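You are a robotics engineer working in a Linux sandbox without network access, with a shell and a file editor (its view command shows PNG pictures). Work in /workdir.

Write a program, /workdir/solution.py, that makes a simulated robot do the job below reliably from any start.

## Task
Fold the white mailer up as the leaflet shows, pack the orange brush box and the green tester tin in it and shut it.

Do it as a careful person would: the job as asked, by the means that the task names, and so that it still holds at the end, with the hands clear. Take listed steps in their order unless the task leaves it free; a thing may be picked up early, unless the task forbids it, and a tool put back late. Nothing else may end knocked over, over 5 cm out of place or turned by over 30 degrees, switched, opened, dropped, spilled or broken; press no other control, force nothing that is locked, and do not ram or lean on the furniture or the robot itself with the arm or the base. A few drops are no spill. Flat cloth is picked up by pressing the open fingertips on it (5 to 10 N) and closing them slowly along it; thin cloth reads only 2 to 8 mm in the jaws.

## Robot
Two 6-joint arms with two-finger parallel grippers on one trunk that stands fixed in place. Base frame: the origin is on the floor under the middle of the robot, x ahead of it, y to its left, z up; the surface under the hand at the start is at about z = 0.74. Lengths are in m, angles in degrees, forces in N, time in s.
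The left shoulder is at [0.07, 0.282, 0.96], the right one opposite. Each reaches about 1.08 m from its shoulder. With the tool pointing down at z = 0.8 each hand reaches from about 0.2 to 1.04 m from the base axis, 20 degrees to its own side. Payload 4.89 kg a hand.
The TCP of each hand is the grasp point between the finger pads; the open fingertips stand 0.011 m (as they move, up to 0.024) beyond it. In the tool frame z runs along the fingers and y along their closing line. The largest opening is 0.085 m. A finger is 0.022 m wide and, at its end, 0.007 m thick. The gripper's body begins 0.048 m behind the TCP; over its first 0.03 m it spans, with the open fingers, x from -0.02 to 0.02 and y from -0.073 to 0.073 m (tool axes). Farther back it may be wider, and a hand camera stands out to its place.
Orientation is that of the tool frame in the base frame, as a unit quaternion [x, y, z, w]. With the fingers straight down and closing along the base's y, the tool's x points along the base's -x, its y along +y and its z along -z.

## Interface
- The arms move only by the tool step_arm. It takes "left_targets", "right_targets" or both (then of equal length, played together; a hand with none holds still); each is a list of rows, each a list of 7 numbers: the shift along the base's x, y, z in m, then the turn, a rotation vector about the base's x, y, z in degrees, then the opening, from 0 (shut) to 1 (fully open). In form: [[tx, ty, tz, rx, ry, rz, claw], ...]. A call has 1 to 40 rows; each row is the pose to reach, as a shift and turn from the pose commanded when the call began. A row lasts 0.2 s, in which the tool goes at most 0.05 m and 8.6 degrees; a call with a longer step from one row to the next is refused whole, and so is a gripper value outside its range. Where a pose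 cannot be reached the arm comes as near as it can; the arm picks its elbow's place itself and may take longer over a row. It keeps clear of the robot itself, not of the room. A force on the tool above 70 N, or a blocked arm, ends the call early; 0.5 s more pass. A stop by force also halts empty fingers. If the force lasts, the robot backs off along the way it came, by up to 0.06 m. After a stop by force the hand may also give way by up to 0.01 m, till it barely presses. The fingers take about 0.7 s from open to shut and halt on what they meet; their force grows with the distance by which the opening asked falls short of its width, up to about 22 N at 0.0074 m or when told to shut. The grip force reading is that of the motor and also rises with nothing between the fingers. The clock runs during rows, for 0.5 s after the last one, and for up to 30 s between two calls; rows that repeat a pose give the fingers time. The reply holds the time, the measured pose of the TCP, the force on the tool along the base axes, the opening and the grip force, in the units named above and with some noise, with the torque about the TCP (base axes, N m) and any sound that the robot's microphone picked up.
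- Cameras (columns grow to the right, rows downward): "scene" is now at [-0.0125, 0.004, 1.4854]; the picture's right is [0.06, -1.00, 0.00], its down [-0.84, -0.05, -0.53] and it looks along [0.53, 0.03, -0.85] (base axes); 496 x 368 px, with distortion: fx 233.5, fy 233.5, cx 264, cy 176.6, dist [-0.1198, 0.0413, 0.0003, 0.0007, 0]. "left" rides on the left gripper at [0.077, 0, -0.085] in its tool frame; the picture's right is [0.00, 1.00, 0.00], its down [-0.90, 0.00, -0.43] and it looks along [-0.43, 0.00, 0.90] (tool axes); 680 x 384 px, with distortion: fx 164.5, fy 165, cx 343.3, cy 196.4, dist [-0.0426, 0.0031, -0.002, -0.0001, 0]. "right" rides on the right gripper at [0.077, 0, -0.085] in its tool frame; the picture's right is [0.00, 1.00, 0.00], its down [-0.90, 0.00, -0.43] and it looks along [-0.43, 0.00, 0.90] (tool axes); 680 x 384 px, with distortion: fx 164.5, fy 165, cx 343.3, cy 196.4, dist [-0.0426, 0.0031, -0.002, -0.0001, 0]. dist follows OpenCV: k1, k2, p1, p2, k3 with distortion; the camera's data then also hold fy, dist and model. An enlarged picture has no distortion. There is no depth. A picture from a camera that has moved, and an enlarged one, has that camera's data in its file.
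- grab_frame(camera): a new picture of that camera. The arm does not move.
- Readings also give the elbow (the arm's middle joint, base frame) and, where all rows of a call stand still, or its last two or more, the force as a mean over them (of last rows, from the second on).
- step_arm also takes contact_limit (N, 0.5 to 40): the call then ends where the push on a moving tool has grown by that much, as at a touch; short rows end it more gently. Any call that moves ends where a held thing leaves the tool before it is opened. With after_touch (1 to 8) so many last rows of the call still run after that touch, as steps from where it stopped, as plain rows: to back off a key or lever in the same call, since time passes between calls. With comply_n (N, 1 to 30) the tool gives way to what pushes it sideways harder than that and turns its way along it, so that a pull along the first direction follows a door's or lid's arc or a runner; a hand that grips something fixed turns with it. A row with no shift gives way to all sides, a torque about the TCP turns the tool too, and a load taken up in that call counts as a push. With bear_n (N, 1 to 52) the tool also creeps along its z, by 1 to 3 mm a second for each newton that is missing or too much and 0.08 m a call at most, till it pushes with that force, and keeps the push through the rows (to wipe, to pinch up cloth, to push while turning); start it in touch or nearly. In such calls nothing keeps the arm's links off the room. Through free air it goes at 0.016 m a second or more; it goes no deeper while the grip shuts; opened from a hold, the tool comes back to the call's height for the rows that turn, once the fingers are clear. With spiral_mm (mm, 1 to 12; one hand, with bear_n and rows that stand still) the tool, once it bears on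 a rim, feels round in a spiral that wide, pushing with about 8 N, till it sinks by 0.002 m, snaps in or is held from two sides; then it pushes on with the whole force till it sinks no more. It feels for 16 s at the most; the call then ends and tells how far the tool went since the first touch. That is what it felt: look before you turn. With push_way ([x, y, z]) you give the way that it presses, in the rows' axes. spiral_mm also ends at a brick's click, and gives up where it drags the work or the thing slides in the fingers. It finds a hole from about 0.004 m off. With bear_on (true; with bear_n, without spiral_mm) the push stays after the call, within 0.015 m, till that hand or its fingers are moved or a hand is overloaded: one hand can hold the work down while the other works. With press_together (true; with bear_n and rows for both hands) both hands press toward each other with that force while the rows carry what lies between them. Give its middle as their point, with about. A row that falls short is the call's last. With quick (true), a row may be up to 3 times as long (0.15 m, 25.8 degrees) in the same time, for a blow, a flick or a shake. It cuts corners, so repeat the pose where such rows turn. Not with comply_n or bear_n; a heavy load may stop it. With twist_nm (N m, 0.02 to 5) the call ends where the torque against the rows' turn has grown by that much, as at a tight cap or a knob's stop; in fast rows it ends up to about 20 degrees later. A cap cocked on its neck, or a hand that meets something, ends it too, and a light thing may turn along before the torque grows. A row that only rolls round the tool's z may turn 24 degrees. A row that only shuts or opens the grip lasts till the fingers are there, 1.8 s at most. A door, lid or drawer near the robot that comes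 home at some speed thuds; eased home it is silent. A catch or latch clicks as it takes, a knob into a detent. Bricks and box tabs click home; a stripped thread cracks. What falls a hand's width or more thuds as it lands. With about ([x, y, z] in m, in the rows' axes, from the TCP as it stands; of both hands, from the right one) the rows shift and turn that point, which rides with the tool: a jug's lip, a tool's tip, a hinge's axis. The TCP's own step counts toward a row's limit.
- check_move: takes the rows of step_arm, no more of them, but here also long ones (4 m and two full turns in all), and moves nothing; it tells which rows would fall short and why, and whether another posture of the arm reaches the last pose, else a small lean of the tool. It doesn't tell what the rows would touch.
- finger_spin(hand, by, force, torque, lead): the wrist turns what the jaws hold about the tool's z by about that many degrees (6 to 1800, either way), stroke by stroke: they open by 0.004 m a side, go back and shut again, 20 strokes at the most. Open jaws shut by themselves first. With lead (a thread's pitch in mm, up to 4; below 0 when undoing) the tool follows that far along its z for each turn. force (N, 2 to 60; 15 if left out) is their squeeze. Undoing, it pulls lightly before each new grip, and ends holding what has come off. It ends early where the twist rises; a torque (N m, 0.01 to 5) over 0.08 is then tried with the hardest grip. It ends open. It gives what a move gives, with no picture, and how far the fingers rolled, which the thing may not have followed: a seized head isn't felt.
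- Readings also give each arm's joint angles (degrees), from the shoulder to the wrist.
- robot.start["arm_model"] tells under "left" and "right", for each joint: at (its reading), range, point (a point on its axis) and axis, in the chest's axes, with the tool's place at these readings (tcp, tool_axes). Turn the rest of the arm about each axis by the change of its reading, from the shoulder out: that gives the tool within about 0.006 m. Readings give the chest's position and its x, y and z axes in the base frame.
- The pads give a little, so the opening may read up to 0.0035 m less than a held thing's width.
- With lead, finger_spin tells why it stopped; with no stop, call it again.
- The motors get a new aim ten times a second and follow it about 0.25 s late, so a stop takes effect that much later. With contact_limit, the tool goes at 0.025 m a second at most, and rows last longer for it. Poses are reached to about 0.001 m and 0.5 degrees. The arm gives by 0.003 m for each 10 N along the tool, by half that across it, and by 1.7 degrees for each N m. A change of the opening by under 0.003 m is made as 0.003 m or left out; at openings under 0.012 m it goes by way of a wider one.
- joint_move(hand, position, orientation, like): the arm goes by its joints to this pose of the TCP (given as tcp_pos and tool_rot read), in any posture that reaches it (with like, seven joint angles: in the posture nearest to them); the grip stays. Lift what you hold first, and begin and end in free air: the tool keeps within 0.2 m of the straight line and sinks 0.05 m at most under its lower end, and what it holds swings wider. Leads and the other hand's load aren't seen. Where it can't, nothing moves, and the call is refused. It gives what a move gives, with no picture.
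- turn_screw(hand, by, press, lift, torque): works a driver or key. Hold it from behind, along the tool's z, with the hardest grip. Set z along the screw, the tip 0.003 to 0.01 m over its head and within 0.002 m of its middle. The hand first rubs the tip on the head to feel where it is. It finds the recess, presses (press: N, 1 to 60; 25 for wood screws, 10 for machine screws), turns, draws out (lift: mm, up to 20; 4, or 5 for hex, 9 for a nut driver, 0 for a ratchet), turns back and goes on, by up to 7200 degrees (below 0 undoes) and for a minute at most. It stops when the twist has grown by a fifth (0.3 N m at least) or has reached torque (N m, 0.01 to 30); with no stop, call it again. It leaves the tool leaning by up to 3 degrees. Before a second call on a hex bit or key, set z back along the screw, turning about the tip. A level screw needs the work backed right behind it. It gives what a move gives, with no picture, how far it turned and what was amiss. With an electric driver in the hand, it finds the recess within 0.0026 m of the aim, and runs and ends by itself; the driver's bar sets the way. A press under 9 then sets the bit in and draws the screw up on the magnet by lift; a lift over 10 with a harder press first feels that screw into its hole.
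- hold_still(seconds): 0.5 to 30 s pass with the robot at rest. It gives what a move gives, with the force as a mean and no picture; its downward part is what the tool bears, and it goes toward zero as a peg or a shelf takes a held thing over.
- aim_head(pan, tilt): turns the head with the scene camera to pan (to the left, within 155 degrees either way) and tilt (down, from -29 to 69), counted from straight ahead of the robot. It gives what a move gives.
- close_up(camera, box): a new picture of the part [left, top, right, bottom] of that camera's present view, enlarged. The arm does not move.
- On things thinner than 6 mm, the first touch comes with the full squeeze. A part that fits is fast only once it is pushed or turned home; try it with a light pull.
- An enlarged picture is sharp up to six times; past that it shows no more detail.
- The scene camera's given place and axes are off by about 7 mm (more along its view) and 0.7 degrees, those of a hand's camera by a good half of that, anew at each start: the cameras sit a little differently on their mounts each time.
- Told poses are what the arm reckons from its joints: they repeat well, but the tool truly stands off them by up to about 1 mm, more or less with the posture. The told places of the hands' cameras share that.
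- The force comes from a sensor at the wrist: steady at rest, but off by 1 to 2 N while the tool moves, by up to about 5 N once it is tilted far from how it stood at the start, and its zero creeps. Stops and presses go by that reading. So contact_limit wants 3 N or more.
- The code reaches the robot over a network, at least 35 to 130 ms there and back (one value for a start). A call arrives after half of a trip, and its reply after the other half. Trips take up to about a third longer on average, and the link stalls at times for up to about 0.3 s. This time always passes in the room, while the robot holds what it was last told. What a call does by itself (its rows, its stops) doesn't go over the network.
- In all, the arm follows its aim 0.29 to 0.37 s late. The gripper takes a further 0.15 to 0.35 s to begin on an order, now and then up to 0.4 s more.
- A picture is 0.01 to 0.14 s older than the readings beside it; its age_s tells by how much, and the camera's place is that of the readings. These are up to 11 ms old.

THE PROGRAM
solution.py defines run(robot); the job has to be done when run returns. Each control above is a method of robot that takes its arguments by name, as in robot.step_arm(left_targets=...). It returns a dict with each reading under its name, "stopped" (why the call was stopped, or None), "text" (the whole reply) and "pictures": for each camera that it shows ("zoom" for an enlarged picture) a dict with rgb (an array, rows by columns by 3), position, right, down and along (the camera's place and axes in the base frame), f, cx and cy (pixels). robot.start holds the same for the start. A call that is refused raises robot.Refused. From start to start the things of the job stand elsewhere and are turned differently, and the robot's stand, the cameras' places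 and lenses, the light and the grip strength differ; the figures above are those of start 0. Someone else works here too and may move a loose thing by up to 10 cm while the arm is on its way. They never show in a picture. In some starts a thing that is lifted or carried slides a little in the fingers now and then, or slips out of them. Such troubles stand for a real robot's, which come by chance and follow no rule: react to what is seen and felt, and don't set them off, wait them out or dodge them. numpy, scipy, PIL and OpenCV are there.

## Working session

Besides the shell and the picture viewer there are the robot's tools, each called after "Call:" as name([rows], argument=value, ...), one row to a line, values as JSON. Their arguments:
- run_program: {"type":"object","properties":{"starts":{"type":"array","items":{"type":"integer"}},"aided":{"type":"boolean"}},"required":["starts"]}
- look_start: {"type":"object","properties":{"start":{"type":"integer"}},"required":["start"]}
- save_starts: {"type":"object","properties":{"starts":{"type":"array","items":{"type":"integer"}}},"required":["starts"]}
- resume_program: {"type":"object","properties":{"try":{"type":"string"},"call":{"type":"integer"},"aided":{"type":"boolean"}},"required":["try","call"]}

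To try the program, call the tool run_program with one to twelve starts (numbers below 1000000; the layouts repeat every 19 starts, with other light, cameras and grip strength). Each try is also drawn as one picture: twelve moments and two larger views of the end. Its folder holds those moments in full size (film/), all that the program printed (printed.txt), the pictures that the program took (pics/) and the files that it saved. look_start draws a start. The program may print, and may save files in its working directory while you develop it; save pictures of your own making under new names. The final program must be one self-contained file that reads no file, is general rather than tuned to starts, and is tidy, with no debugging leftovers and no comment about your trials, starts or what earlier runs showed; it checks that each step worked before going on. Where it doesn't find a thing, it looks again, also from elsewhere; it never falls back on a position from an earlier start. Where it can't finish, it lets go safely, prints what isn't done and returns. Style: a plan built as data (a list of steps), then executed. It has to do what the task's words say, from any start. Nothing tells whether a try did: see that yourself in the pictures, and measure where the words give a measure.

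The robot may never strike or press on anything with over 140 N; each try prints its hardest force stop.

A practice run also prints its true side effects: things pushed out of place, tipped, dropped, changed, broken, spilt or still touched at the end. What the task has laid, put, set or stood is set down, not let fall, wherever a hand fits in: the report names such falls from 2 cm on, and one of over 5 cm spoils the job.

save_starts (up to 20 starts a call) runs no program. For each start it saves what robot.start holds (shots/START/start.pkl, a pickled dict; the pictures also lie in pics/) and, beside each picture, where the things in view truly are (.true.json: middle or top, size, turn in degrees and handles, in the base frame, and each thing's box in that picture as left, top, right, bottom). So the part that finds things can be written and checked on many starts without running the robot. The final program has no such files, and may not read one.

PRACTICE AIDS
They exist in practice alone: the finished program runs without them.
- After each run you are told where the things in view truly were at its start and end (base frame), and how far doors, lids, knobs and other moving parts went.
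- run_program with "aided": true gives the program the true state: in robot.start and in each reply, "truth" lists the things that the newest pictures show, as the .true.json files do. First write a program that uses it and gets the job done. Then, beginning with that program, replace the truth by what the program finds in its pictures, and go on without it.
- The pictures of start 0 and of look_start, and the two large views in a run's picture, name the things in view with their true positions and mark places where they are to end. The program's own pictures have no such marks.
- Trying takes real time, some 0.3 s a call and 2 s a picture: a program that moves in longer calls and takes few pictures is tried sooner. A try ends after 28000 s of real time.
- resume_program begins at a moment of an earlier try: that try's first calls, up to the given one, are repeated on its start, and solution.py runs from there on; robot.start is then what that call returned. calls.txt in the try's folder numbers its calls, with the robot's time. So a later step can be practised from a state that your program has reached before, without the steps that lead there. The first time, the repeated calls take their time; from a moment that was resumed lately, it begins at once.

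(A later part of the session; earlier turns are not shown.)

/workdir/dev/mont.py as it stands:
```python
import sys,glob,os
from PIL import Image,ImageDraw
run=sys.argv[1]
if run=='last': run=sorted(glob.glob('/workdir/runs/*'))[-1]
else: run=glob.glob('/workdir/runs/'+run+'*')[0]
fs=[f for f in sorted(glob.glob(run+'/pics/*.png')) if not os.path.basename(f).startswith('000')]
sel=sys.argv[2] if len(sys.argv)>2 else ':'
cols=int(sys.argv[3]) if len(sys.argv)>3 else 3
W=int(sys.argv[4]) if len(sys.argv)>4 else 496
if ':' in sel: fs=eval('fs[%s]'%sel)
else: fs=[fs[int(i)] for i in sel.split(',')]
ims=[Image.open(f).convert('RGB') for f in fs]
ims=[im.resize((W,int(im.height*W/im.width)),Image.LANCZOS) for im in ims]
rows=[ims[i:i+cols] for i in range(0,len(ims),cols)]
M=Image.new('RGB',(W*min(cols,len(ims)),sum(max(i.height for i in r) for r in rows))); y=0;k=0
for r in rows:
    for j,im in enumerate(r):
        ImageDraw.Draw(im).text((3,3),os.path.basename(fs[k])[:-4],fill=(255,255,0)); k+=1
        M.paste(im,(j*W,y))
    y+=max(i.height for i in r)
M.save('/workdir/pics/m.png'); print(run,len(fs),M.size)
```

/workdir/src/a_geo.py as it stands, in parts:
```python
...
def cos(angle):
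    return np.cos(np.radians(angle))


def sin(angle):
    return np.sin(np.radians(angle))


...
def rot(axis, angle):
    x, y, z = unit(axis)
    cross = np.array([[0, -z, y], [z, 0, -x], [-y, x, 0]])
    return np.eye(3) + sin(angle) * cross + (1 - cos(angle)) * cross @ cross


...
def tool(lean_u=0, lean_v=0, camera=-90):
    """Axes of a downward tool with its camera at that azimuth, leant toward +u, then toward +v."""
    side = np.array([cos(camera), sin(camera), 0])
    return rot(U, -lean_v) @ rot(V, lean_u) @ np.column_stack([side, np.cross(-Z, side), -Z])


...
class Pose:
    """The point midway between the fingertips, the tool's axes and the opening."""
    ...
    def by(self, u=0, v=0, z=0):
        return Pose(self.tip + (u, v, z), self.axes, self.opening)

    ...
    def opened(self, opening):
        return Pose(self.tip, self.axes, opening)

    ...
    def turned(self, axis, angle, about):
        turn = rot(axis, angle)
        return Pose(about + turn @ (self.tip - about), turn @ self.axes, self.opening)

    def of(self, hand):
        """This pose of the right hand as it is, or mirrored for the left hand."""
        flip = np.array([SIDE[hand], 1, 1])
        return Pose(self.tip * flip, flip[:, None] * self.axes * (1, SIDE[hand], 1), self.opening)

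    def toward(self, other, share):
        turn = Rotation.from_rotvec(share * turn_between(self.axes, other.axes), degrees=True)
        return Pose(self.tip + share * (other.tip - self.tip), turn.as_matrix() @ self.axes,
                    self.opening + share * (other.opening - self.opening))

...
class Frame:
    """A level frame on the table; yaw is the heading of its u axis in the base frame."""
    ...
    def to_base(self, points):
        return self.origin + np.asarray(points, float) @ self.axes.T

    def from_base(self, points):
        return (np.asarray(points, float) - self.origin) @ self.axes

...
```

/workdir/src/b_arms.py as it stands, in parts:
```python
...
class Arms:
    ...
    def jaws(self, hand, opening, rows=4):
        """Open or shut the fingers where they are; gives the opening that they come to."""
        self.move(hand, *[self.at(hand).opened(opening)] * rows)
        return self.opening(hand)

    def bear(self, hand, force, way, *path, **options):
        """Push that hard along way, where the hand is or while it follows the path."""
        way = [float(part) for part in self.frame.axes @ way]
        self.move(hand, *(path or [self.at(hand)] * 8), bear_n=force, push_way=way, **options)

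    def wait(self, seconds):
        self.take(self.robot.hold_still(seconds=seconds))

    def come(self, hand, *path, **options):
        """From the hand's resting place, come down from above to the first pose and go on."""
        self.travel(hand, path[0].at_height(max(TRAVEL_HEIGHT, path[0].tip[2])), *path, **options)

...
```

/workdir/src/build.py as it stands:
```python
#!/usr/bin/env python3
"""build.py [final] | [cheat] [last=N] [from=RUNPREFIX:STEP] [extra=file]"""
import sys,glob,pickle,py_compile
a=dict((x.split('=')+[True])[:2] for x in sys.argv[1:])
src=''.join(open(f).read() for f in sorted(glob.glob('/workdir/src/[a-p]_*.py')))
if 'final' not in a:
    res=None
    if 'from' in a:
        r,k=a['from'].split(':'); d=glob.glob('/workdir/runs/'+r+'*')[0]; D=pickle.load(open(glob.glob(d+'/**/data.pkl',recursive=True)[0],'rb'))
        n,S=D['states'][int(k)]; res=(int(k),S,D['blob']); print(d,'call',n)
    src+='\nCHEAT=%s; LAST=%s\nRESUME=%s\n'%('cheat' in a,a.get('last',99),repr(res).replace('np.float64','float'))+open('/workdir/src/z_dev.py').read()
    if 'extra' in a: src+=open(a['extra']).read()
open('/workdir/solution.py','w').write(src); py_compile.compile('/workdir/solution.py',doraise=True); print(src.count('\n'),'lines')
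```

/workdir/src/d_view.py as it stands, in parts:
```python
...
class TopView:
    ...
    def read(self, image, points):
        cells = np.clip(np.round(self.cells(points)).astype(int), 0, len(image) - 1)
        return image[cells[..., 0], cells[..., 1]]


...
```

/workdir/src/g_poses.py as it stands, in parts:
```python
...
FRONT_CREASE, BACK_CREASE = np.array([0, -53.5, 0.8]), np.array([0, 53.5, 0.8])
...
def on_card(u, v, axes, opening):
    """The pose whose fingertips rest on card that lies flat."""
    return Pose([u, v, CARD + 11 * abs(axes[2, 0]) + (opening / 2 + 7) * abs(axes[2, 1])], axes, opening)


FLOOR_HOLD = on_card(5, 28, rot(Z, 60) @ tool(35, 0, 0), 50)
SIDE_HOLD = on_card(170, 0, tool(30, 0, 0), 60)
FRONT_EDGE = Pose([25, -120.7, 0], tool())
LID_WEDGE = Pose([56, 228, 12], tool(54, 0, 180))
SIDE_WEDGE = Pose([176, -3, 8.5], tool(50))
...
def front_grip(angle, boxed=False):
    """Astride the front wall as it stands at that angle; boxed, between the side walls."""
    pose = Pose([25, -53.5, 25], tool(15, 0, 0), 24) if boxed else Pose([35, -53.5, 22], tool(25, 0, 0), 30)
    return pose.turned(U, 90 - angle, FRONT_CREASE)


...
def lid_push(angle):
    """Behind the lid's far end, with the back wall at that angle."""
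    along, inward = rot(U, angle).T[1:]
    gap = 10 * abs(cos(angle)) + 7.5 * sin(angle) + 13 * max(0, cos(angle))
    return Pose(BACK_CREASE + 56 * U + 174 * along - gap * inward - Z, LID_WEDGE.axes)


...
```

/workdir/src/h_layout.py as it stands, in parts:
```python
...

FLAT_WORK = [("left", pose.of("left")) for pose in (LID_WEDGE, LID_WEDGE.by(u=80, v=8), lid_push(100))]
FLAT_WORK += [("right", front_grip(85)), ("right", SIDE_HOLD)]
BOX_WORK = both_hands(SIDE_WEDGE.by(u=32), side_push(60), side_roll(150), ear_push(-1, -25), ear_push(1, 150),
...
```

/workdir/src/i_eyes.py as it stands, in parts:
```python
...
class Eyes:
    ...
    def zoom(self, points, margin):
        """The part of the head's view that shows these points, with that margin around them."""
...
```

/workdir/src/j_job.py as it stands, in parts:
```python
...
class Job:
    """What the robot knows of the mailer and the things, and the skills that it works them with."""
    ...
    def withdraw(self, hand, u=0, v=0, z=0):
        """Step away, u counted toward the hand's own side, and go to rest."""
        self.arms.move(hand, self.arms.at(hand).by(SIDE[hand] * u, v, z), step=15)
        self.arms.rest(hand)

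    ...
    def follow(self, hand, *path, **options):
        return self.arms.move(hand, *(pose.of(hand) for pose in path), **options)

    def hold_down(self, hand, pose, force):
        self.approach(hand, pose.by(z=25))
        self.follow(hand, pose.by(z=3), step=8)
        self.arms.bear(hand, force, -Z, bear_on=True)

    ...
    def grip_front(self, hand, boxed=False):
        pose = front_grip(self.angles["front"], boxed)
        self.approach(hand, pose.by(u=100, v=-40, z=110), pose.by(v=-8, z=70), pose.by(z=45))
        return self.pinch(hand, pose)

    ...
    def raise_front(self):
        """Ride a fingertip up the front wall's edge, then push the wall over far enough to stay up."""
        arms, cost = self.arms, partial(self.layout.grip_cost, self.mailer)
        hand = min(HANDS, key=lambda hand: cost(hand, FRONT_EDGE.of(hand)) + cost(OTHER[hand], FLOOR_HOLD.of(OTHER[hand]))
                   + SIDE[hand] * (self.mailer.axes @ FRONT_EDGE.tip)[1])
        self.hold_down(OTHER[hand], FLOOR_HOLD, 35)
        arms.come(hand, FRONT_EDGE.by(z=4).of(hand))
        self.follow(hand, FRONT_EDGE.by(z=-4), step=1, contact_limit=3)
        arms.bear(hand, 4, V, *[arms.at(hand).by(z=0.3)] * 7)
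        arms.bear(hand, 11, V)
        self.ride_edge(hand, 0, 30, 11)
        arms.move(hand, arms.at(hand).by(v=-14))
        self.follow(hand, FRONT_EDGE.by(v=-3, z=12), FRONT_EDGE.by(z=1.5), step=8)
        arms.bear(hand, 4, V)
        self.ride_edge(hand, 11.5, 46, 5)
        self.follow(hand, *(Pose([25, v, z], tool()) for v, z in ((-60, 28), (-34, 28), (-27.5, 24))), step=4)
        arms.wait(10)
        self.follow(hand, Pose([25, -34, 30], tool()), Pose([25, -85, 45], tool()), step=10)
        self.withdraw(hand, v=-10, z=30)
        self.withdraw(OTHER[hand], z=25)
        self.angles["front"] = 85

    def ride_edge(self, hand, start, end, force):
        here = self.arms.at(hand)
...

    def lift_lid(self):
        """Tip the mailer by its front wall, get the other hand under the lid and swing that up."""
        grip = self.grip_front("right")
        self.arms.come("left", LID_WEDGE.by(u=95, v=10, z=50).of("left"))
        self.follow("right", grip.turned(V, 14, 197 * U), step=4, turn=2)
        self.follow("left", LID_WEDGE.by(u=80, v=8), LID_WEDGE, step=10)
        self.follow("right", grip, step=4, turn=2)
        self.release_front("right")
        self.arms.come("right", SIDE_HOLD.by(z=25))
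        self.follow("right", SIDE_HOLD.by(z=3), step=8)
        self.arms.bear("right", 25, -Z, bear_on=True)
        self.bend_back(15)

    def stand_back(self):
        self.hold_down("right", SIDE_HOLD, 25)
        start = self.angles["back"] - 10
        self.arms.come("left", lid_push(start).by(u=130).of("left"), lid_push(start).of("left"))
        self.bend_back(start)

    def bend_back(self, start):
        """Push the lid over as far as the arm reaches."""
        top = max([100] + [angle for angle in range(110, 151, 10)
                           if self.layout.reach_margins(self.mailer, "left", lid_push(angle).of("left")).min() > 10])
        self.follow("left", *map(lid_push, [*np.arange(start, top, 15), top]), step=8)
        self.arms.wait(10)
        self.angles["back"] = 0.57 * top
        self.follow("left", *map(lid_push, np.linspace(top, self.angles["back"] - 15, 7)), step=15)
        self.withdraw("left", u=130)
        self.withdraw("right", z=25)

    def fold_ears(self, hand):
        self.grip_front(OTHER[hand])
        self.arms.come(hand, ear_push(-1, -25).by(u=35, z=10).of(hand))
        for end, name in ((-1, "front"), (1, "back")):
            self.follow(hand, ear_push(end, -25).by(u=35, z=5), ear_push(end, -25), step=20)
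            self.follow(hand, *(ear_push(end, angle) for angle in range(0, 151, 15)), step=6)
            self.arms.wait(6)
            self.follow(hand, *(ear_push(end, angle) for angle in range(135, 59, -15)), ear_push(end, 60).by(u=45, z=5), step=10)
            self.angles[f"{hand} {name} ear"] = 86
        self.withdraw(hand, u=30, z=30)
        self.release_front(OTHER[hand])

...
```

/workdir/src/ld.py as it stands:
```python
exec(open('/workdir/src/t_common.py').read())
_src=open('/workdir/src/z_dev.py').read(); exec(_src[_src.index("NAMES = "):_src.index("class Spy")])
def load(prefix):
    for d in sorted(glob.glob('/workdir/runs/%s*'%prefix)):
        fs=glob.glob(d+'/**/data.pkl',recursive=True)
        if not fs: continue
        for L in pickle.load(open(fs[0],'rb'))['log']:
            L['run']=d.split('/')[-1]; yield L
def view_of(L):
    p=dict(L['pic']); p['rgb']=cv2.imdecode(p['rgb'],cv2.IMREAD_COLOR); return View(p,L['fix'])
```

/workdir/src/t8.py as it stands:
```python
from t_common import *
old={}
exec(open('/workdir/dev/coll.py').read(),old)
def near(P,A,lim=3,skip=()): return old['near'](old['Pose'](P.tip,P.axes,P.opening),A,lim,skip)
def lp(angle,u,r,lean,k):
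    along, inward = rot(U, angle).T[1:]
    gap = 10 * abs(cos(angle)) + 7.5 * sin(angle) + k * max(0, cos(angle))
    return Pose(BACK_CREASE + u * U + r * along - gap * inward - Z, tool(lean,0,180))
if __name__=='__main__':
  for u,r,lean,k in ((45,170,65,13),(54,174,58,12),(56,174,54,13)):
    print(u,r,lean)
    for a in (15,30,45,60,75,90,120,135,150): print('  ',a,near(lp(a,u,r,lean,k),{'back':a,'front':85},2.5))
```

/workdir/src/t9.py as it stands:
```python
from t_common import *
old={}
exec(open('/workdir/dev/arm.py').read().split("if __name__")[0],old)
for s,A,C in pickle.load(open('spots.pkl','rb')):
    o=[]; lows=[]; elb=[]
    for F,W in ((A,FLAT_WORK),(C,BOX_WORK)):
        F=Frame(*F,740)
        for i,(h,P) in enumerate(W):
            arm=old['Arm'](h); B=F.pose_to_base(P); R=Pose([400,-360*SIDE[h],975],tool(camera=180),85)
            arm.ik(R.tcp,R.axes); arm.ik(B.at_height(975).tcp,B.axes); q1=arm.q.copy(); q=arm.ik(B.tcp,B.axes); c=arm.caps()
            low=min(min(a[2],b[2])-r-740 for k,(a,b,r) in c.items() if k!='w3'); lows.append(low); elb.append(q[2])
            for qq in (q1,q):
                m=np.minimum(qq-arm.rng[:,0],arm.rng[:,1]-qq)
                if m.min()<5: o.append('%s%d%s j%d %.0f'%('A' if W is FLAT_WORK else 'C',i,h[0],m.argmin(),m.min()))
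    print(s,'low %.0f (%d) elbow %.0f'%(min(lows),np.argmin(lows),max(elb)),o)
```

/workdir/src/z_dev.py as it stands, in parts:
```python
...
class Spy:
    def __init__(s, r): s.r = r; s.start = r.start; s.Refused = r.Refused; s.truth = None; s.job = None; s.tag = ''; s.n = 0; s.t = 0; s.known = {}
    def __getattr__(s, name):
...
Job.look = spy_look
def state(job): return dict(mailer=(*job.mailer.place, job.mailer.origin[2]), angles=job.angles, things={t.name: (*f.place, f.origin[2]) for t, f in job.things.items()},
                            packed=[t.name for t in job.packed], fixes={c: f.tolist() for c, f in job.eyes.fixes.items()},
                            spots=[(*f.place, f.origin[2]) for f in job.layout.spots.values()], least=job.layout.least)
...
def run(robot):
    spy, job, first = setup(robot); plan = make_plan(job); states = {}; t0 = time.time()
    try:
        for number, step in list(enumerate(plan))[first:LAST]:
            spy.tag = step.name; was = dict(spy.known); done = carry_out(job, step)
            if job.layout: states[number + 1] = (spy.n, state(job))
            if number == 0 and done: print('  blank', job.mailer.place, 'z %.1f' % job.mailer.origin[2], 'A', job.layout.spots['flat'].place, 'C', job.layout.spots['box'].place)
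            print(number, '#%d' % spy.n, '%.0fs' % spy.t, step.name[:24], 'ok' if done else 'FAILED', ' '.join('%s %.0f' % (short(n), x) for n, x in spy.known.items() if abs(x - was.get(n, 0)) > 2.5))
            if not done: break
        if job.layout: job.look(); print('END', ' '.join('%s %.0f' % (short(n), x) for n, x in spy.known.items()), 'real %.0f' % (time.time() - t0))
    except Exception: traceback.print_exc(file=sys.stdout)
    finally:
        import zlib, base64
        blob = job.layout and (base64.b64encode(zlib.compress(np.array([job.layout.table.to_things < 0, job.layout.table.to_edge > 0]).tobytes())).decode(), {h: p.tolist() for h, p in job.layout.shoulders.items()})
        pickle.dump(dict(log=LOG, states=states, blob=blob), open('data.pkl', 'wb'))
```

```bash
cd /workdir/src; python3 - <<'EOF'
s=open('g_poses.py').read()
s=s.replace("LID_WEDGE = Pose([56, 228, 12], tool(54, 0, 180))","LID_WEDGE = Pose([48, 233, 12.5], rot(Z, 18) @ tool(61, 0, 180))")
s=s.replace("""    gap = 10 * abs(cos(angle)) + 7.5 * sin(angle) + 13 * max(0, cos(angle))
    return Pose(BACK_CREASE + 56 * U + 174 * along - gap * inward - Z, LID_WEDGE.axes)
""","""    gap = 10 * abs(cos(angle)) + 7.5 * sin(angle) + 14 * max(0, cos(angle))
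    behind = Pose(BACK_CREASE + 52 * U + 178 * along - gap * inward - Z, tool(55, 0, 180))
    return Pose(behind.tip, behind.toward(LID_WEDGE, np.interp(angle, [20, 75], [1, 0])).axes)
""")
open('g_poses.py','w').write(s)
s=open('h_layout.py').read()
s=s.replace("LID_WEDGE.by(u=80, v=8)","LID_WEDGE.by(u=85, v=22)")
open('h_layout.py','w').write(s)
s=open('j_job.py').read()
s=s.replace("LID_WEDGE.by(u=80, v=8)","LID_WEDGE.by(u=85, v=22)").replace("LID_WEDGE.by(u=95, v=10, z=50)","LID_WEDGE.by(u=95, v=25, z=50)")
open('j_job.py','w').write(s)
EOF
cat > t10.py <<'EOF'
from t8 import *
for a in (15,30,45,60,75,90,120,135,150): print('  ',a,near(lid_push(a),{'back':a,'front':85},4))
EOF
python3 t10.py; python3 t7.py 'range(19)'; python3 t9.py
```

```text
   15 pad+/tuck 3.6 pad-/tuck 2.2
   30 pad-/tuck 3.0
   45 pad-/tuck 1.3
   60 pad-/tuck -0.6
   75 tip-/tuck 2.6 pad-/tuck -0.8
   90 tip-/tuck -0.3 pad-/tuck -0.3
   120 tip-/tuck 0.2 pad-/tuck -0.8
   135 tip-/tuck 0.4 pad-/tuck 0.5
   150 tip+/tuck 3.9 tip-/tuck 0.4 pad-/tuck 2.7
 0 blank [390.  52. -97.] A [424.  24. -85.] 7 C [480.   0. -90.] 0 n2 (22) gre:l 47 (47) ora:r 50 False {'left': 244, 'right': 370}
 1 blank [424.  31. -86.] A [423.64  30.8  -86.22] 3 C [480.   0. -95.] 5 n1 (23) ora:r 6 True {'left': 372, 'right': 232}
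 2 blank [ 403.   68. -113.] A [392.  32. -85.] 8 C [464.   0. -95.] 11 n3 (52) ora:r 70 False {'left': 104, 'right': 626}
 3 blank [346.  47. -64.] A [376.   8. -80.] 10 C [456.   0. -85.] 15 n2 (31) gre:l 53 (47) ora:r 33 False {'left': 720, 'right': 41}
 4 blank [ 465.  -19. -108.] A [472.   8. -85.] 2 C [480.   0. -90.] 0 n2 (51) ora:r 71 False {'left': 144, 'right': 537}
 5 blank [ 422.   76. -127.] A [408.  40. -80.] 9 C [472.  16. -90.] 9 n4 (-3) gre:l 25 (-14) ora:r 3 False {'left': 15, 'right': 929}
 6 blank [349.  31. -87.] A [348.94  31.01 -86.71] 10 C [480.   0. -90.] 0 n1 (40) gre:l 48 (16) ora:r 31 True {'left': 366, 'right': 237}
 7 blank [374.  58. -84.] A [336. -40. -80.] 11 C [416.  -8. -90.] 30 n3 (28) gre:l 49 (-18) ora:r 4 False {'left': 406, 'right': 205}
 8 blank [483.  35. -62.] A [480.   0. -90.] 0 C [480.   0. -90.] 0 n3 (88) gre:l 112 False {'left': 759, 'right': 28}
 9 blank [541. -73.   7.] A [464.   0. -80.] 4 C [480.   0. -90.] 0 n8 (56) gre:l 73 False {'left': 1355, 'right': -90}
10 blank [452. -73. -59.] A [440.   0. -85.] 4 C [480.   0. -90.] 0 n3 (20) gre:l 39 False {'left': 822, 'right': 10}
11 blank [469.  60. -64.] A [464.   0. -80.] 4 C [480.   0. -90.] 0 n2 (41) gre:l 66 False {'left': 718, 'right': 42}
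12 blank [439. 137. -57.] A [432.   0. -85.] 5 C [480.   0. -90.] 2 n3 (43) gre:l 71 (11) ora:r 35 False {'left': 2070, 'right': -1}
13 blank [481.   0. -56.] A [432.   0. -85.] 5 C [480.   0. -95.] 5 n3 (-4) gre:l 21 False {'left': 885, 'right': -7}
14 blank [601.  41. -45.] A [496.  48. -70.] 13 C [536.  72. -90.] 36 n3 (115) gre:l 143 False {'left': 14012, 'right': -60}
15 blank [324.  46. -63.] A [336. 136. -90.] 14 C [480. 136. -85.] 59 n3 (568) gre:l 398 (5) ora:r 4 False {'left': 745, 'right': 33}
16 blank [ 374. -132. -118.] A [384.  40. -85.] 11 C [480.   0. -85.] 6 n4 (437) gre:r 453 False {'left': 71, 'right': 719}
17 blank [ 541.  -58. -127.] A [480.   0. -90.] 0 C [480.   0. -90.] 0 n4 (73) gre:l 87 False {'left': 17, 'right': 5202}
18 blank [ 350. -156.  -83.] A [328. -48. -80.] 11 C [416. -24. -85.] 32 n3 (16) gre:l 33 False {'left': 420, 'right': 471}
0 low 100 (1) elbow 147 []
1 low 98 (21) elbow 149 []
2 low 97 (21) elbow 152 []
3 low 97 (12) elbow 153 []
4 low 100 (1) elbow 147 []
5 low 99 (21) elbow 149 []
6 low 100 (1) elbow 150 []
7 low 98 (12) elbow 156 []
8 low 100 (1) elbow 147 []
9 low 100 (1) elbow 147 []
10 low 100 (1) elbow 147 []
11 low 100 (1) elbow 147 []
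12 low 100 (1) elbow 147 []
13 low 98 (21) elbow 149 []
14 low 98 (21) elbow 141 []
15 low 97 (21) elbow 154 []
16 low 98 (12) elbow 150 []
17 low 100 (1) elbow 147 []
18 low 96 (12) elbow 156 []
```

```bash
cd /workdir/src; python3 - <<'EOF'
s=open('build.py').read()
s=s.replace("""'\\nCHEAT=%s; LAST=%s\\nRESUME=%s\\n'%('cheat' in a,a.get('last',99),""","""'\\nCHEAT=%s; LAST=%s; SNAP=%s\\nRESUME=%s\\n'%('cheat' in a,a.get('last',99),a.get('snap',()),""")
open('build.py','w').write(s)
s=open('z_dev.py').read()
s=s.replace("def state(job):","""_follow = Job.follow
def spy_follow(self, hand, *a, **k):
    r = _follow(self, hand, *a, **k)
    if self.robot.number in SNAP: self.eyes.zoom(self.mailer.to_base([[0, 50, 50]]), 190)
    return r
Job.follow = spy_follow
def state(job):""").replace("spy.tag = step.name;","spy.tag = step.name; spy.number = number;").replace("s.known = {}","s.known = {}; s.number = -1")
open('z_dev.py','w').write(s)
s=open('j_job.py').read()
s=s.replace("""        start = self.angles["back"] - 10
""","""        start = max(self.angles["back"] - 10, 15)
""")
s=s.replace("""        self.angles["front"] = 85

""","""        self.angles.update({"front": 85, "left front ear": -7, "right front ear": -7})

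""")
open('j_job.py','w').write(s)
EOF
./build.py cheat from=050_start0:2 last=6 'snap=(2,3)'
```

```text
/workdir/runs/050_start0 call 82
1633 lines
```

Call:
resume_program(try="050_start0", call=82, aided=true)

```text
start 0: the program ran to its end; ended at 456 s after 113 calls; force stops 0; side effects: none; picture: runs/053_start0/film.png
truly, at the start (base frame, m): white mailer middle [0.388, 0.047, 0.741], turned -97.0 degrees; orange brush box middle [0.485, -0.24, 0.748], turned -40.0 degrees; white mailer inside top [0.392, 0.047, 0.742], turned -97.0 degrees; green tester tin middle [0.537, 0.221, 0.748], turned 90.0 degrees; white mailer right lid wing middle [0.536, -0.07, 0.741], turned to 0.0 degrees (shut 90.0, open 0.0); white mailer right back ear middle [0.453, -0.069, 0.741], turned to 0.0 degrees (shut 90.0, open 0.0); white mailer left lid wing middle [0.561, 0.123, 0.741], turned to 0.0 degrees (shut 90.0, open 0.0); white mailer tuck flap middle [0.622, 0.017, 0.741], turned to -0.0 degrees (shut 90.0, open 0.0); white mailer lid middle [0.547, 0.027, 0.741], turned to -0.0 degrees (shut 90.0, open 0.0); white mailer right inner wall middle [0.366, -0.122, 0.741], turned to 0.0 degrees (shut 90.0, open 0.0); white mailer right wall top middle [0.37, -0.094, 0.741], turned to 0.0 degrees (shut 90.0, open 0.0); white mailer left back ear middle [0.48, 0.143, 0.741], turned to 0.0 degrees (shut 90.0, open 0.0); white mailer right outer wall middle [0.374, -0.065, 0.741], turned to -0.0 degrees (shut 90.0, open 0.0); grey outer cup middle [0.525, -0.435, 0.772], turned -90.0 degrees; mailer leaflet middle [0.818, 0.009, 0.873], turned -91.0 degrees; white mailer left inner wall middle [0.41, 0.217, 0.741], turned to 0.0 degrees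 (shut 90.0, open 0.0)
truly, at the end (base frame, m): white mailer middle [0.479, 0.0, 0.741], turned -90.0 degrees; orange brush box middle [0.488, -0.287, 0.748], turned 4.0 degrees; white mailer inside top [0.483, 0.0, 0.742], turned -90.0 degrees; green tester tin middle [0.585, 0.231, 0.748], turned 90.0 degrees; white cup liner middle [0.435, -0.43, 0.769], turned -90.0 degrees; green strainer middle [0.345, -0.435, 0.751], turned -90.0 degrees; grey outer cup middle [0.525, -0.435, 0.772], turned -90.0 degrees; yellow cup lid middle [0.355, -0.51, 0.758], turned -90.0 degrees; white mailer right inner wall middle [0.48, -0.171, 0.741], turned to 0.6 degrees (shut 90.0, open 0.0); white mailer left inner wall middle [0.477, 0.171, 0.741], turned to 0.1 degrees (shut 90.0, open 0.0); needle spring middle [0.35, -0.585, 0.758], turned -90.0 degrees; white mailer right wall top middle [0.48, -0.143, 0.741], turned to -0.5 degrees (shut 90.0, open 0.0); white mailer left wall top middle [0.477, 0.142, 0.741], turned to 0.1 degrees (shut 90.0, open 0.0); black cup collar middle [0.575, -0.53, 0.748], turned 90.0 degrees; white mailer right front ear middle [0.447, -0.084, 0.768], turned to 88.8 degrees (shut 90.0, open 0.0); white mailer left front ear middle [0.446, 0.084, 0.768], turned to 86.4 degrees (shut 90.0, open 0.0)
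truly, parts that move: white mailer right lid wing turns from 90 (shut) to 0 (open) degrees: 0 at the start, 0 to 1 on the way, 0.7 at the end; white mailer right back ear turns from 90 (shut) to 0 (open) degrees: 0 at the start, 0 to 1.2 on the way, 1 at the end; white mailer left lid wing turns from 90 (shut) to 0 (open) degrees: 0 at the start, 0 to 0.8 on the way, 0.7 at the end; white mailer tuck flap turns from 90 (shut) to 0 (open) degrees: -0 at the start, -0 to 0.2 on the way, 0.1 at the end; white mailer lid turns from 90 (shut) to 0 (open) degrees: -0 at the start, -0 to 2.8 on the way, 0 at the end; white mailer right inner wall turns from 90 (shut) to 0 (open) degrees: 0 at the start, 0 to 1.6 on the way, 0.6 at the end; white mailer right wall top turns from 90 (shut) to 0 (open) degrees: 0 at the start, -0.6 to 1.6 on the way, -0.5 at the end; white mailer left back ear turns from 90 (shut) to 0 (open) degrees: 0 at the start, 0 to 0.7 on the way, 0.6 at the end
  look2 [ 0.3 -0.2  0.1] Lfe 0/-6
  look6 [ 0.1 -0.7  0. ] Rfe 0/-6 Lfe 0/-6
2 #35 247s lift the lid ok front 86 Rfe -6
  look36 [ 8.2 -2.   2.8] Lfe 0/-6
  look40 [14.8  0.5  5.2] front 78/86 Rfe 0/-6 Lfe 0/-6 back 87/-0
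  look49 [-0.6  0.5  0. ] Rfe 0/-6 Lfe 0/-6
  look53 [-0.8 -0.   0.2] Rfe 0/-6
3 #68 329s stand the back wall up ok 
  look69 [-0.7  0.2  0. ] Lfe 0/-6 Rfe 0/-6
  look73 [-0.9  0.1  0.1] Rfe 0/-6 Lfe 0/-6 back 86/-0
4 #90 393s fold in the left ears ok 
  look91 [-0.4 -0.2  0.5] Rfe 0/-6
  look95 [-0.8 -0.1  0. ] Rfe 0/-6 Lbe 83/1
5 #112 456s fold in the right ears ok Lfe 86
END Linner 0 Ltop 0 Lfe 86 Louter 0 Lbe 1 Rinner 1 front 86 Rfe 89 Router 0 Rtop -0 back -0 Rbe 1 lid 0 Lwing 1 flap 0 Rwing 1 real 721
```

```bash
cd /workdir; ls runs/053_start0/pics | grep png | head -40; python3 dev/mont.py last 4:16 4 440
```

```text
108_scene.png
109_zoom.png
110_zoom.png
111_zoom.png
113_zoom.png
115_zoom.png
120_zoom.png
123_zoom.png
125_zoom.png
133_zoom.png
138_zoom.png
142_zoom.png
149_zoom.png
150_zoom.png
151_zoom.png
153_zoom.png
156_zoom.png
164_zoom.png
165_zoom.png
166_zoom.png
168_zoom.png
170_zoom.png
176_zoom.png
180_zoom.png
187_zoom.png
188_zoom.png
189_zoom.png
191_zoom.png
211_zoom.png
212_zoom.png
213_zoom.png
216_zoom.png
236_zoom.png
/workdir/runs/053_start0 12 (1760, 981)
```

View /workdir/pics/m.png

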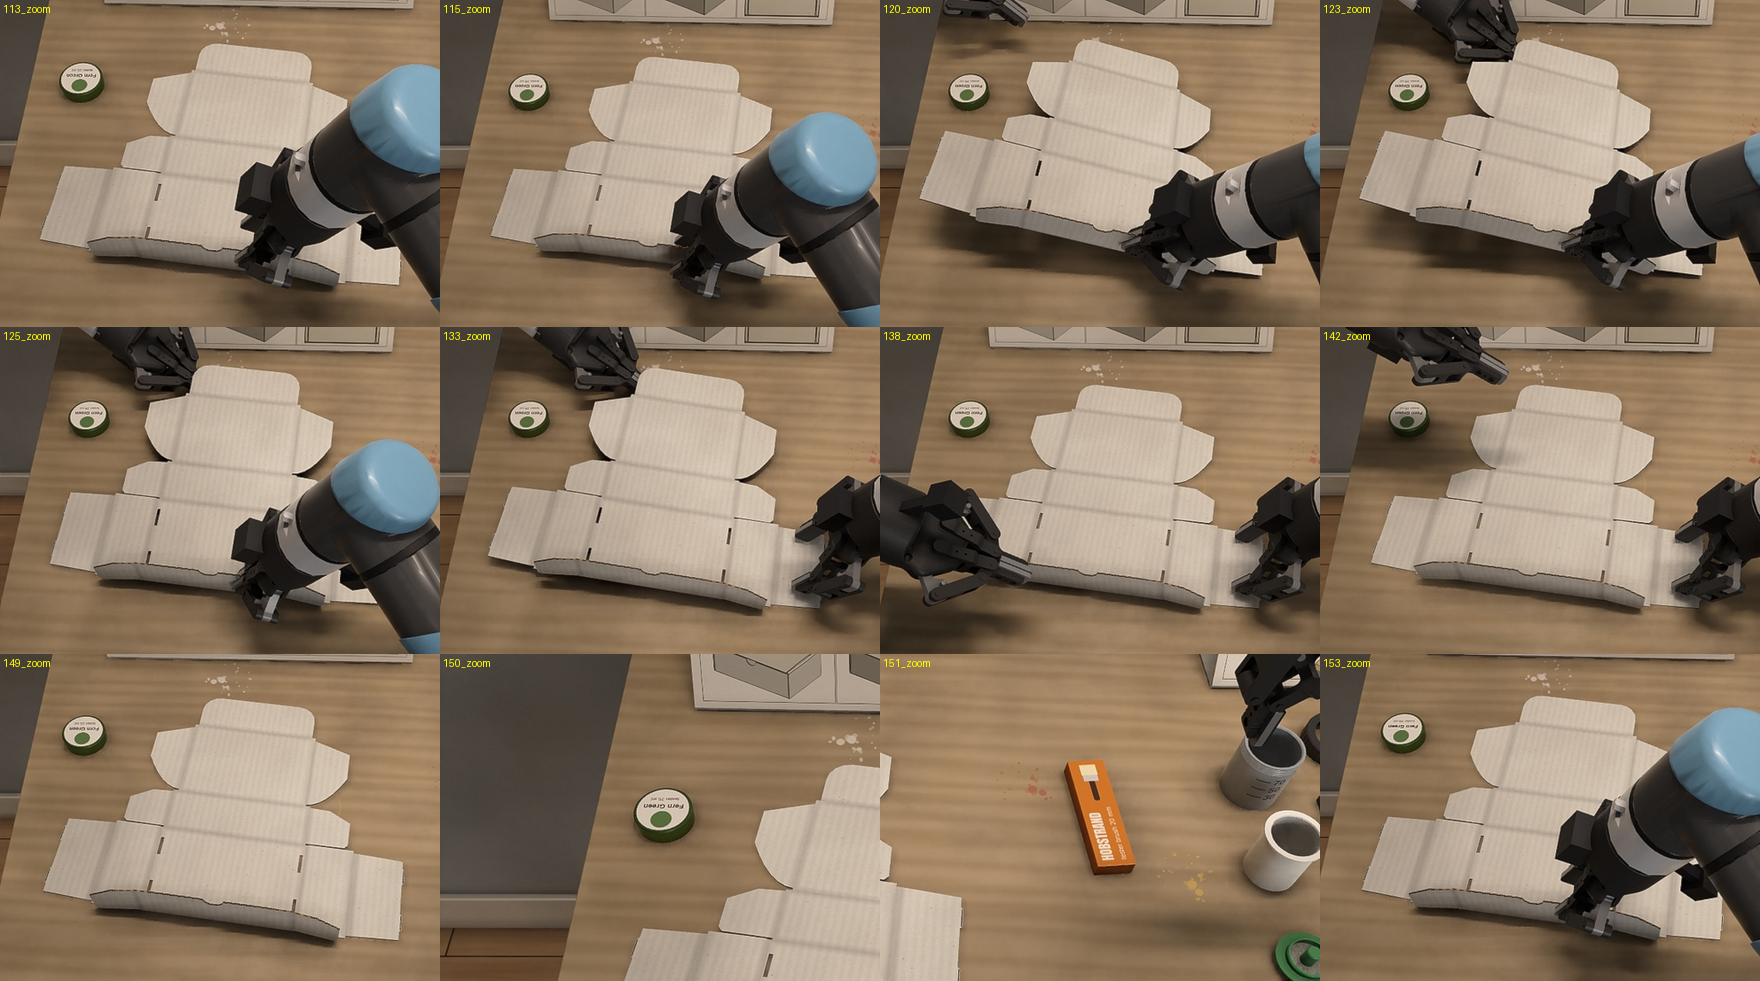

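```bash
cd /workdir/src; cat > t11.py <<'EOF'
from ld import *
import sys
Ls=list(load(sys.argv[1]))
for L in Ls[int(sys.argv[2]):int(sys.argv[3])]:
    F=Frame(*L['mailer']); T={t['name']:t for t in L['truth']}
    print(L['n'],L['who'][2],[(n[13:18],F.from_base(np.array(T[n]['centre'])*1000).round()) for n in ('white mailer','white mailer tuck flap','white mailer left lid wing','white mailer right lid wing','white mailer left inner wall') if n in T],'L',F.from_base(L['hands']['left']['tip']).round(),'R',F.from_base(L['hands']['right']['tip']).round())
EOF
python3 t11.py 053 4 13; cd ..; python3 dev/mont.py last 7,8,9 3 600; sed -n 95,125p runs/053_start0/calls.txt | cut -c1-200
```

```text
6 spy_look [('', array([ 0., -0.,  1.]))] L [-311.  -32.  235.] R [ 35. -55.  67.]
8 pinch [('', array([ 0., -0.,  1.]))] L [-311.  -32.  235.] R [ 35. -56.  23.]
12 lift_lid [('', array([ 6., -1., 45.])), ('tuck ', array([  1., 234.,  27.])), ('left ', array([-92., 160.,  56.]))] L [-143.  258.   62.] R [ 45. -56.  61.]
14 lift_lid [('', array([ 6., -1., 45.])), ('tuck ', array([  1., 234.,  27.])), ('left ', array([-92., 160.,  56.]))] L [-49. 232.  13.] R [ 45. -56.  61.]
16 lift_lid [('', array([-1., -1.,  7.])), ('tuck ', array([ -1., 233.,  40.])), ('left ', array([-98., 159.,  29.]))] L [-49. 232.  13.] R [ 35. -55.  22.]
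23 lift_lid [('', array([ 2., -2., 10.])), ('tuck ', array([  6., 233.,  32.])), ('left ', array([-93., 160.,  29.])), ('right', array([102., 157.,  17.]))] L [-49. 232.  13.] R [170.   0.  10.]
27 bend_back [('', array([ 1., -2.,  1.])), ('right', array([101., 158.,   2.])), ('left ', array([-170.,   -0.,    1.]))] L [-53. -95. 100.] R [170.   1.   7.]
30 bend_back [('', array([ 1., -2.,  1.])), ('tuck ', array([  4., 233.,   1.])), ('left ', array([-94., 161.,   1.])), ('right', array([101., 158.,   2.]))] L [-52. 126. 163.] R [170.   1.   7.]
36 spy_look [('', array([ 1., -2.,  1.])), ('left ', array([-170.,   -0.,    1.]))] L [-312.  -32.  235.] R [402.  65. 235.]
/workdir/runs/053_start0 3 (1800, 446)
95 184.8 s step_arm
96 184.9 s close_up
97 187.7 s step_arm
98 187.8 s close_up
99 189.6 s step_arm
100 191.5 s step_arm
101 193.7 s step_arm
102 197.3 s step_arm
103 201.7 s step_arm
104 203.1 s step_arm
105 203.2 s close_up
106 205.6 s step_arm
107 214.3 s step_arm
108 219.3 s step_arm
109 219.4 s close_up
110 230.0 s hold_still
111 234.8 s step_arm
112 234.9 s close_up
113 237.5 s step_arm
114 241.1 s step_arm
115 242.2 s step_arm
116 243.4 s step_arm
117 247.4 s step_arm
118 247.5 s close_up
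119 248.1 s close_up
120 248.2 s close_up
121 253.3 s step_arm
122 253.4 s close_up
123 255.5 s step_arm
124 255.6 s close_up
125 257.9 s step_arm
```

View /workdir/pics/m.png

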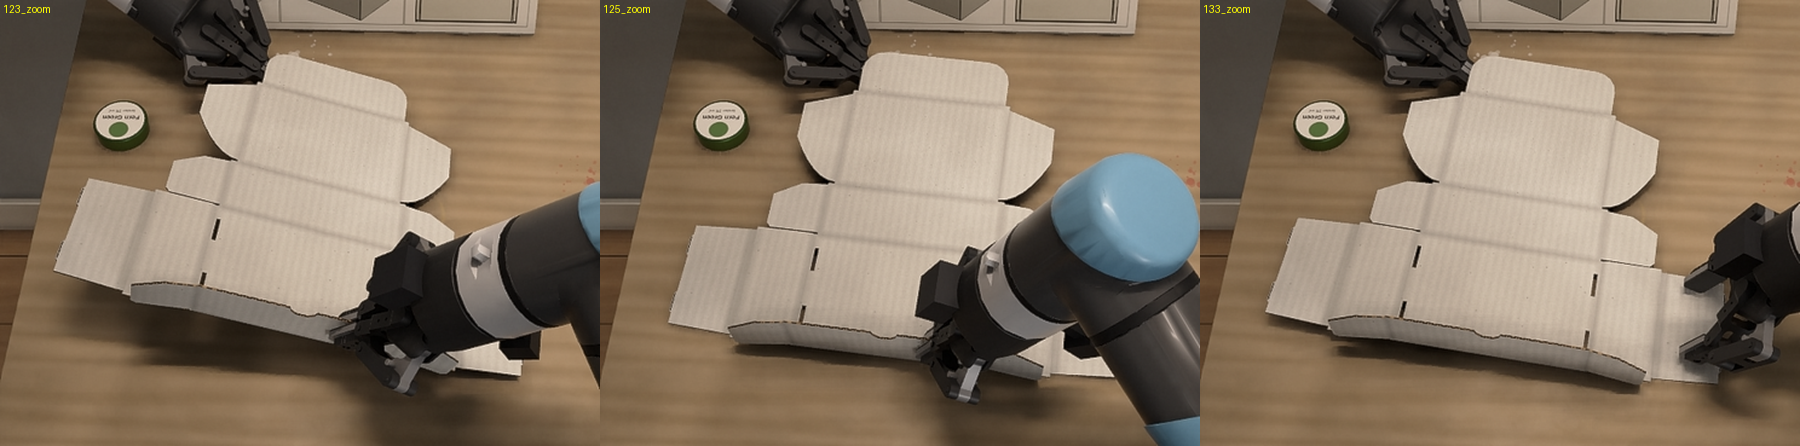

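```bash
cd /workdir/src; python3 - <<'EOF'
s=open('g_poses.py').read()
s=s.replace("SIDE_HOLD = ","MIDDLE_HOLD = on_card(0, -8, tool(0, -12), 70)\nSIDE_HOLD = ")
s=s.replace("Pose([48, 233, 12.5]","Pose([45, 232, 12.5]").replace("BACK_CREASE + 52 * U + 178","BACK_CREASE + 48 * U + 178")
open('g_poses.py','w').write(s)
s=open('h_layout.py').read()
s=s.replace("""FLAT_WORK += [("right", front_grip(85)), ("right", SIDE_HOLD)]""","""FLAT_WORK += [("right", front_grip(85)), ("right", MIDDLE_HOLD)]""")
open('h_layout.py','w').write(s)
s=open('j_job.py').read()
a=s.index("    def lift_lid"); b=s.index("    def fold_ears")
s=s[:a]+'''    def lift_lid(self):
        """Tip the mailer by its front wall, get the other hand under the lid and swing that up."""
        grip = self.grip_front("right")
        self.arms.come("left", LID_WEDGE.by(u=95, v=25, z=50).of("left"))
        self.follow("right", grip.turned(V, 17, 197 * U), step=4, turn=2)
        self.follow("left", LID_WEDGE.by(u=85, v=22), LID_WEDGE, step=10)
        self.follow("right", grip, step=4, turn=2)
        self.arms.jaws("right", 26, 3)
        self.follow("right", grip.opened(26).by(z=50), MIDDLE_HOLD.by(z=75), MIDDLE_HOLD.by(z=25), step=20)
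        self.follow("right", MIDDLE_HOLD.by(z=3), step=8)
        self.arms.bear("right", 20, -Z, bear_on=True)
        self.bend_back(15, 100)
        self.withdraw("right", v=-15, z=75)

    def stand_back(self):
        self.hold_down("right", SIDE_HOLD, 25)
        start = max(self.angles["back"] - 10, 15)
        self.arms.come("left", lid_push(start).by(u=130).of("left"), lid_push(start).of("left"))
        self.bend_back(start, 150)
        self.withdraw("right", z=25)

    def bend_back(self, start, end):
        """Push the lid over to that angle; the back wall springs back by a good two fifths."""
        self.follow("left", *map(lid_push, [*np.arange(start, end, 15), end]), step=8)
        self.arms.wait(10)
        self.angles["back"] = 0.57 * end
        self.follow("left", *map(lid_push, np.linspace(end, self.angles["back"] - 20, 7)), step=15)
        self.withdraw("left", u=130)

'''+s[b:]
open('j_job.py','w').write(s)
EOF
./build.py cheat from=050_start0:2 last=8 'snap=(2,3,6)'
```

```text
/workdir/runs/050_start0 call 82
1633 lines
```

Call:
resume_program(try="050_start0", call=82, aided=true)

```text
start 0: the program ran to its end; ended at 581 s after 180 calls; force stops 0; side effects: none; picture: runs/054_start0/film.png
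truly, at the start (base frame, m): white mailer middle [0.388, 0.047, 0.741], turned -97.0 degrees; orange brush box middle [0.485, -0.24, 0.748], turned -40.0 degrees; white mailer inside top [0.392, 0.047, 0.742], turned -97.0 degrees; green tester tin middle [0.537, 0.221, 0.748], turned 90.0 degrees; white mailer right lid wing middle [0.536, -0.07, 0.741], turned to 0.0 degrees (shut 90.0, open 0.0); white mailer right back ear middle [0.453, -0.069, 0.741], turned to 0.0 degrees (shut 90.0, open 0.0); white mailer left lid wing middle [0.561, 0.123, 0.741], turned to 0.0 degrees (shut 90.0, open 0.0); white mailer tuck flap middle [0.622, 0.017, 0.741], turned to -0.0 degrees (shut 90.0, open 0.0); white mailer lid middle [0.547, 0.027, 0.741], turned to -0.0 degrees (shut 90.0, open 0.0); white mailer right inner wall middle [0.366, -0.122, 0.741], turned to 0.0 degrees (shut 90.0, open 0.0); white mailer right wall top middle [0.37, -0.094, 0.741], turned to 0.0 degrees (shut 90.0, open 0.0); white mailer left back ear middle [0.48, 0.143, 0.741], turned to 0.0 degrees (shut 90.0, open 0.0); white mailer right outer wall middle [0.374, -0.065, 0.741], turned to -0.0 degrees (shut 90.0, open 0.0); grey outer cup middle [0.525, -0.435, 0.772], turned -90.0 degrees; mailer leaflet middle [0.818, 0.009, 0.873], turned -91.0 degrees; white mailer left inner wall middle [0.41, 0.217, 0.741], turned to 0.0 degrees (shut 90.0, open 0.0)
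truly, at the end (base frame, m): white mailer middle [0.479, 0.002, 0.741], turned -90.0 degrees; orange brush box middle [0.488, -0.287, 0.748], turned 4.0 degrees; white mailer inside top [0.483, 0.002, 0.742], turned -90.0 degrees; green tester tin middle [0.585, 0.231, 0.748], turned 90.0 degrees; white cup liner middle [0.435, -0.43, 0.769], turned -90.0 degrees; green strainer middle [0.345, -0.435, 0.751], turned -90.0 degrees; grey outer cup middle [0.525, -0.435, 0.772], turned -90.0 degrees; yellow cup lid middle [0.355, -0.51, 0.758], turned -90.0 degrees; white mailer left lid wing middle [0.533, 0.099, 0.849], turned to -0.1 degrees (shut 90.0, open 0.0); needle spring middle [0.35, -0.585, 0.758], turned -90.0 degrees; white mailer right lid wing middle [0.533, -0.096, 0.849], turned to -0.2 degrees (shut 90.0, open 0.0); black cup collar middle [0.575, -0.53, 0.748], turned 90.0 degrees; white mailer left wall top middle [0.479, 0.085, 0.795], turned to 88.3 degrees (shut 90.0, open 0.0); white mailer right wall top middle [0.479, -0.082, 0.795], turned to 89.2 degrees (shut 90.0, open 0.0); white mailer left front ear middle [0.448, 0.085, 0.767], turned to 89.5 degrees (shut 90.0, open 0.0); paint needle middle [0.35, -0.635, 0.775], turned -90.0 degrees
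truly, parts that move: white mailer right lid wing turns from 90 (shut) to 0 (open) degrees: 0 at the start, -0.2 to 1.5 on the way, -0.2 at the end; white mailer right back ear turns from 90 (shut) to 0 (open) degrees: 0 at the start, -4.3 to 142.6 on the way, 89.5 at the end; white mailer left lid wing turns from 90 (shut) to 0 (open) degrees: 0 at the start, -0.1 to 0.9 on the way, -0.1 at the end; white mailer tuck flap turns from 90 (shut) to 0 (open) degrees: -0 at the start, -0 to 2 on the way, 0.7 at the end; white mailer lid turns from 90 (shut) to 0 (open) degrees: -0 at the start, -0.5 to 13 on the way, 0.5 at the end; white mailer right inner wall turns from 90 (shut) to 0 (open) degrees: 0 at the start, 0 to 94.2 on the way, 90.1 at the end; white mailer right wall top turns from 90 (shut) to 0 (open) degrees: 0 at the start, -0.4 to 103.1 on the way, 89.2 at the end; white mailer left back ear turns from 90 (shut) to 0 (open) degrees: 0 at the start, -1.3 to 143.3 on the way, 89.5 at the end
  look2 [ 0.3 -0.2  0.1] Lfe 0/-6
  look6 [ 0.1 -0.5 -0. ] Rfe 0/-6 Lfe 0/-6
2 #33 238s lift the lid ok front 86 Rfe -6 back 50
  look34 [ 0.2 -0.7  0.1] Lfe 0/-6
  look38 [ 0.1 -0.4  0. ] Rfe 0/-6 Lfe 0/-6
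  look47 [-0.7  0.4  0.4] Rfe 0/-6 Lfe 0/-6
  look51 [-0.9 -0.   0.1] Rfe 0/-6
3 #66 317s stand the back wall up ok back 82
  look67 [-0.6  0.5  0.3] Lfe 0/-6 Rfe 0/-6
  look71 [-0.8 -0.  -0. ] Rfe 0/-6 Lfe 0/-6
4 #88 381s fold in the left ears ok 
  look89 [-0.4  0.4  0.1] Rfe 0/-6
  look93 [-0.8  0.3  0.1] Lbe 76/84 Rfe 0/-6
5 #110 444s fold in the right ears ok Lfe 86 Lbe 84 back 75
  !142 heard: click, click
6 #150 514s fold the left side wall  ok Linner 97 Ltop 82 Lfe 89 Louter 90 Lbe 90 Rfe 88 Router 3 back 89 Rbe 83
  look151 [ 0.1 -0.5  0.4] Ltop 98/88 Lfe 84/89
  look155 [-0.5 -0.1  0.1] Ltop 95/88 Lbe 84/90 Linner 80/91
  !171 heard: click, click
7 #179 581s fold the right side wall ok Linner 91 Ltop 88
  look180 [-1.3  0.5  0.1] Ltop 98/88 Rtop 102/89
END Linner 91 Ltop 88 Lfe 90 Louter 90 Lbe 90 Rinner 1 front 86 Rfe 90 Router 3 Rtop 89 back 89 Rbe 83 lid 1 Lwing -0 flap 1 Rwing -0 real 973
```

```bash
cd /workdir/dev; cat st3.py | cut -c1-220; cd ../src; ./build.py cheat from=054_start0:8 'snap=(10,11,13)'; cat ../runs/054_start0/calls.txt | tail -3
```

```text
def drop_lid(g,h):
    k=SIDE[h]; P=g.at(h).by(w=44)
    g.go(**{h:[P]*3}); T=P.back(90)
    for _ in range(3):
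        if not g.go(**{h:T},step=15)['stopped']: break
    g.go(**{h:Pose([k*190,-20,160],P.R,44)})
def wedge_side(g,h,pivot):
    k=SIDE[h]; o=OTHER[h]; M=lambda P:mir(P,k); W=tool(50,0,-90)
    g.go(**{h:[M(Pose([225,-3,120],W)),M(Pose([225,-3,40],W))]})
    P=g.at(o); g.go(**{o:P.turned([0,1,0],-k*math.degrees(36/(197+pivot)),[-k*pivot,0,0])},step=4,turn=2); g.snap((k*90,0,30),150,'tilted')
    g.go(**{h:[M(Pose([215,-3,8.5],W)),M(Pose([176,-3,8.5],W))]},step=10)
    g.go(**{o:P},step=4,turn=2); g.snap((k*90,0,30),150,'under')
def raise_side(g,h):
    k=SIDE[h]; o=OTHER[h]; M=lambda P:mir(P,k)
    g.go(**{o:lid_grip(o,78)},step=4,turn=2)
    g.go(**{h:[M(raise_pose(a)) for a in (15,30,45,60)]+[M(raise_pose(75,45)),M(raise_pose(90,45))]},step=6); g.state(); g.snap((k*60,0,50),130,'up')
    g.go(**{o:lid_grip(o,90)},step=4,turn=2); g.state(); g.snap((k*60,0,50),130,'up')
    for A in ((15,30,45,60,75,90),(100,110,120,135,150,160)):
        g.go(**{h:[M(roll_pose(a)) for a in A]},step=3,turn=3); g.state('',h[0]); g.snap((k*60,0,40),110,'%d'%A[-1])
    Q=M(roll_pose(180)); Q=Pose([k*83.4,Q.p[1],Q.p[2]],Q.R,0)
    r=g.go(**{h:[M(roll_pose(170)),Q.by(w=8)]+[Q]*5},step=2); g.state('pinch',h[0]); g.snap((k*60,0,40),110,'pinch')
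    g.go(**{h:[Q]*2+[Q.by(w=35)]*4}); leave(g,h,[0,0,90]); g.go(**{h:g.at(h).by([k*70,0,0])}); g.snap((k*60,0,40),110,'free')
def seat(g,h,forces=(5,10,15,20,30)):
    k=SIDE[h]; P=mir(Pose([83,-5,58.5],tool(0,-12,-90),0),k)
    g.go(**{h:[P.by([k*60,-30,60]),P.by([0,0,20]),P.by([0,0,2])]},step=20)
    for F in forces:
        g.go(**{h:[g.at(h)]*8},bear_n=F,push_way=[0,0,-1]); g.state('press %d'%F,h[0]); g.snap((k*60,0,40),110,'')
    leave(g,h,[0,0,30]); g.go(**{h:P.by([k*120,-40,70])}); g.snap((k*60,0,40),110,'free')
/workdir/runs/054_start0 call 179
1633 lines
260 577.4 s step_arm
261 581.0 s step_arm
262 581.1 s close_up
```

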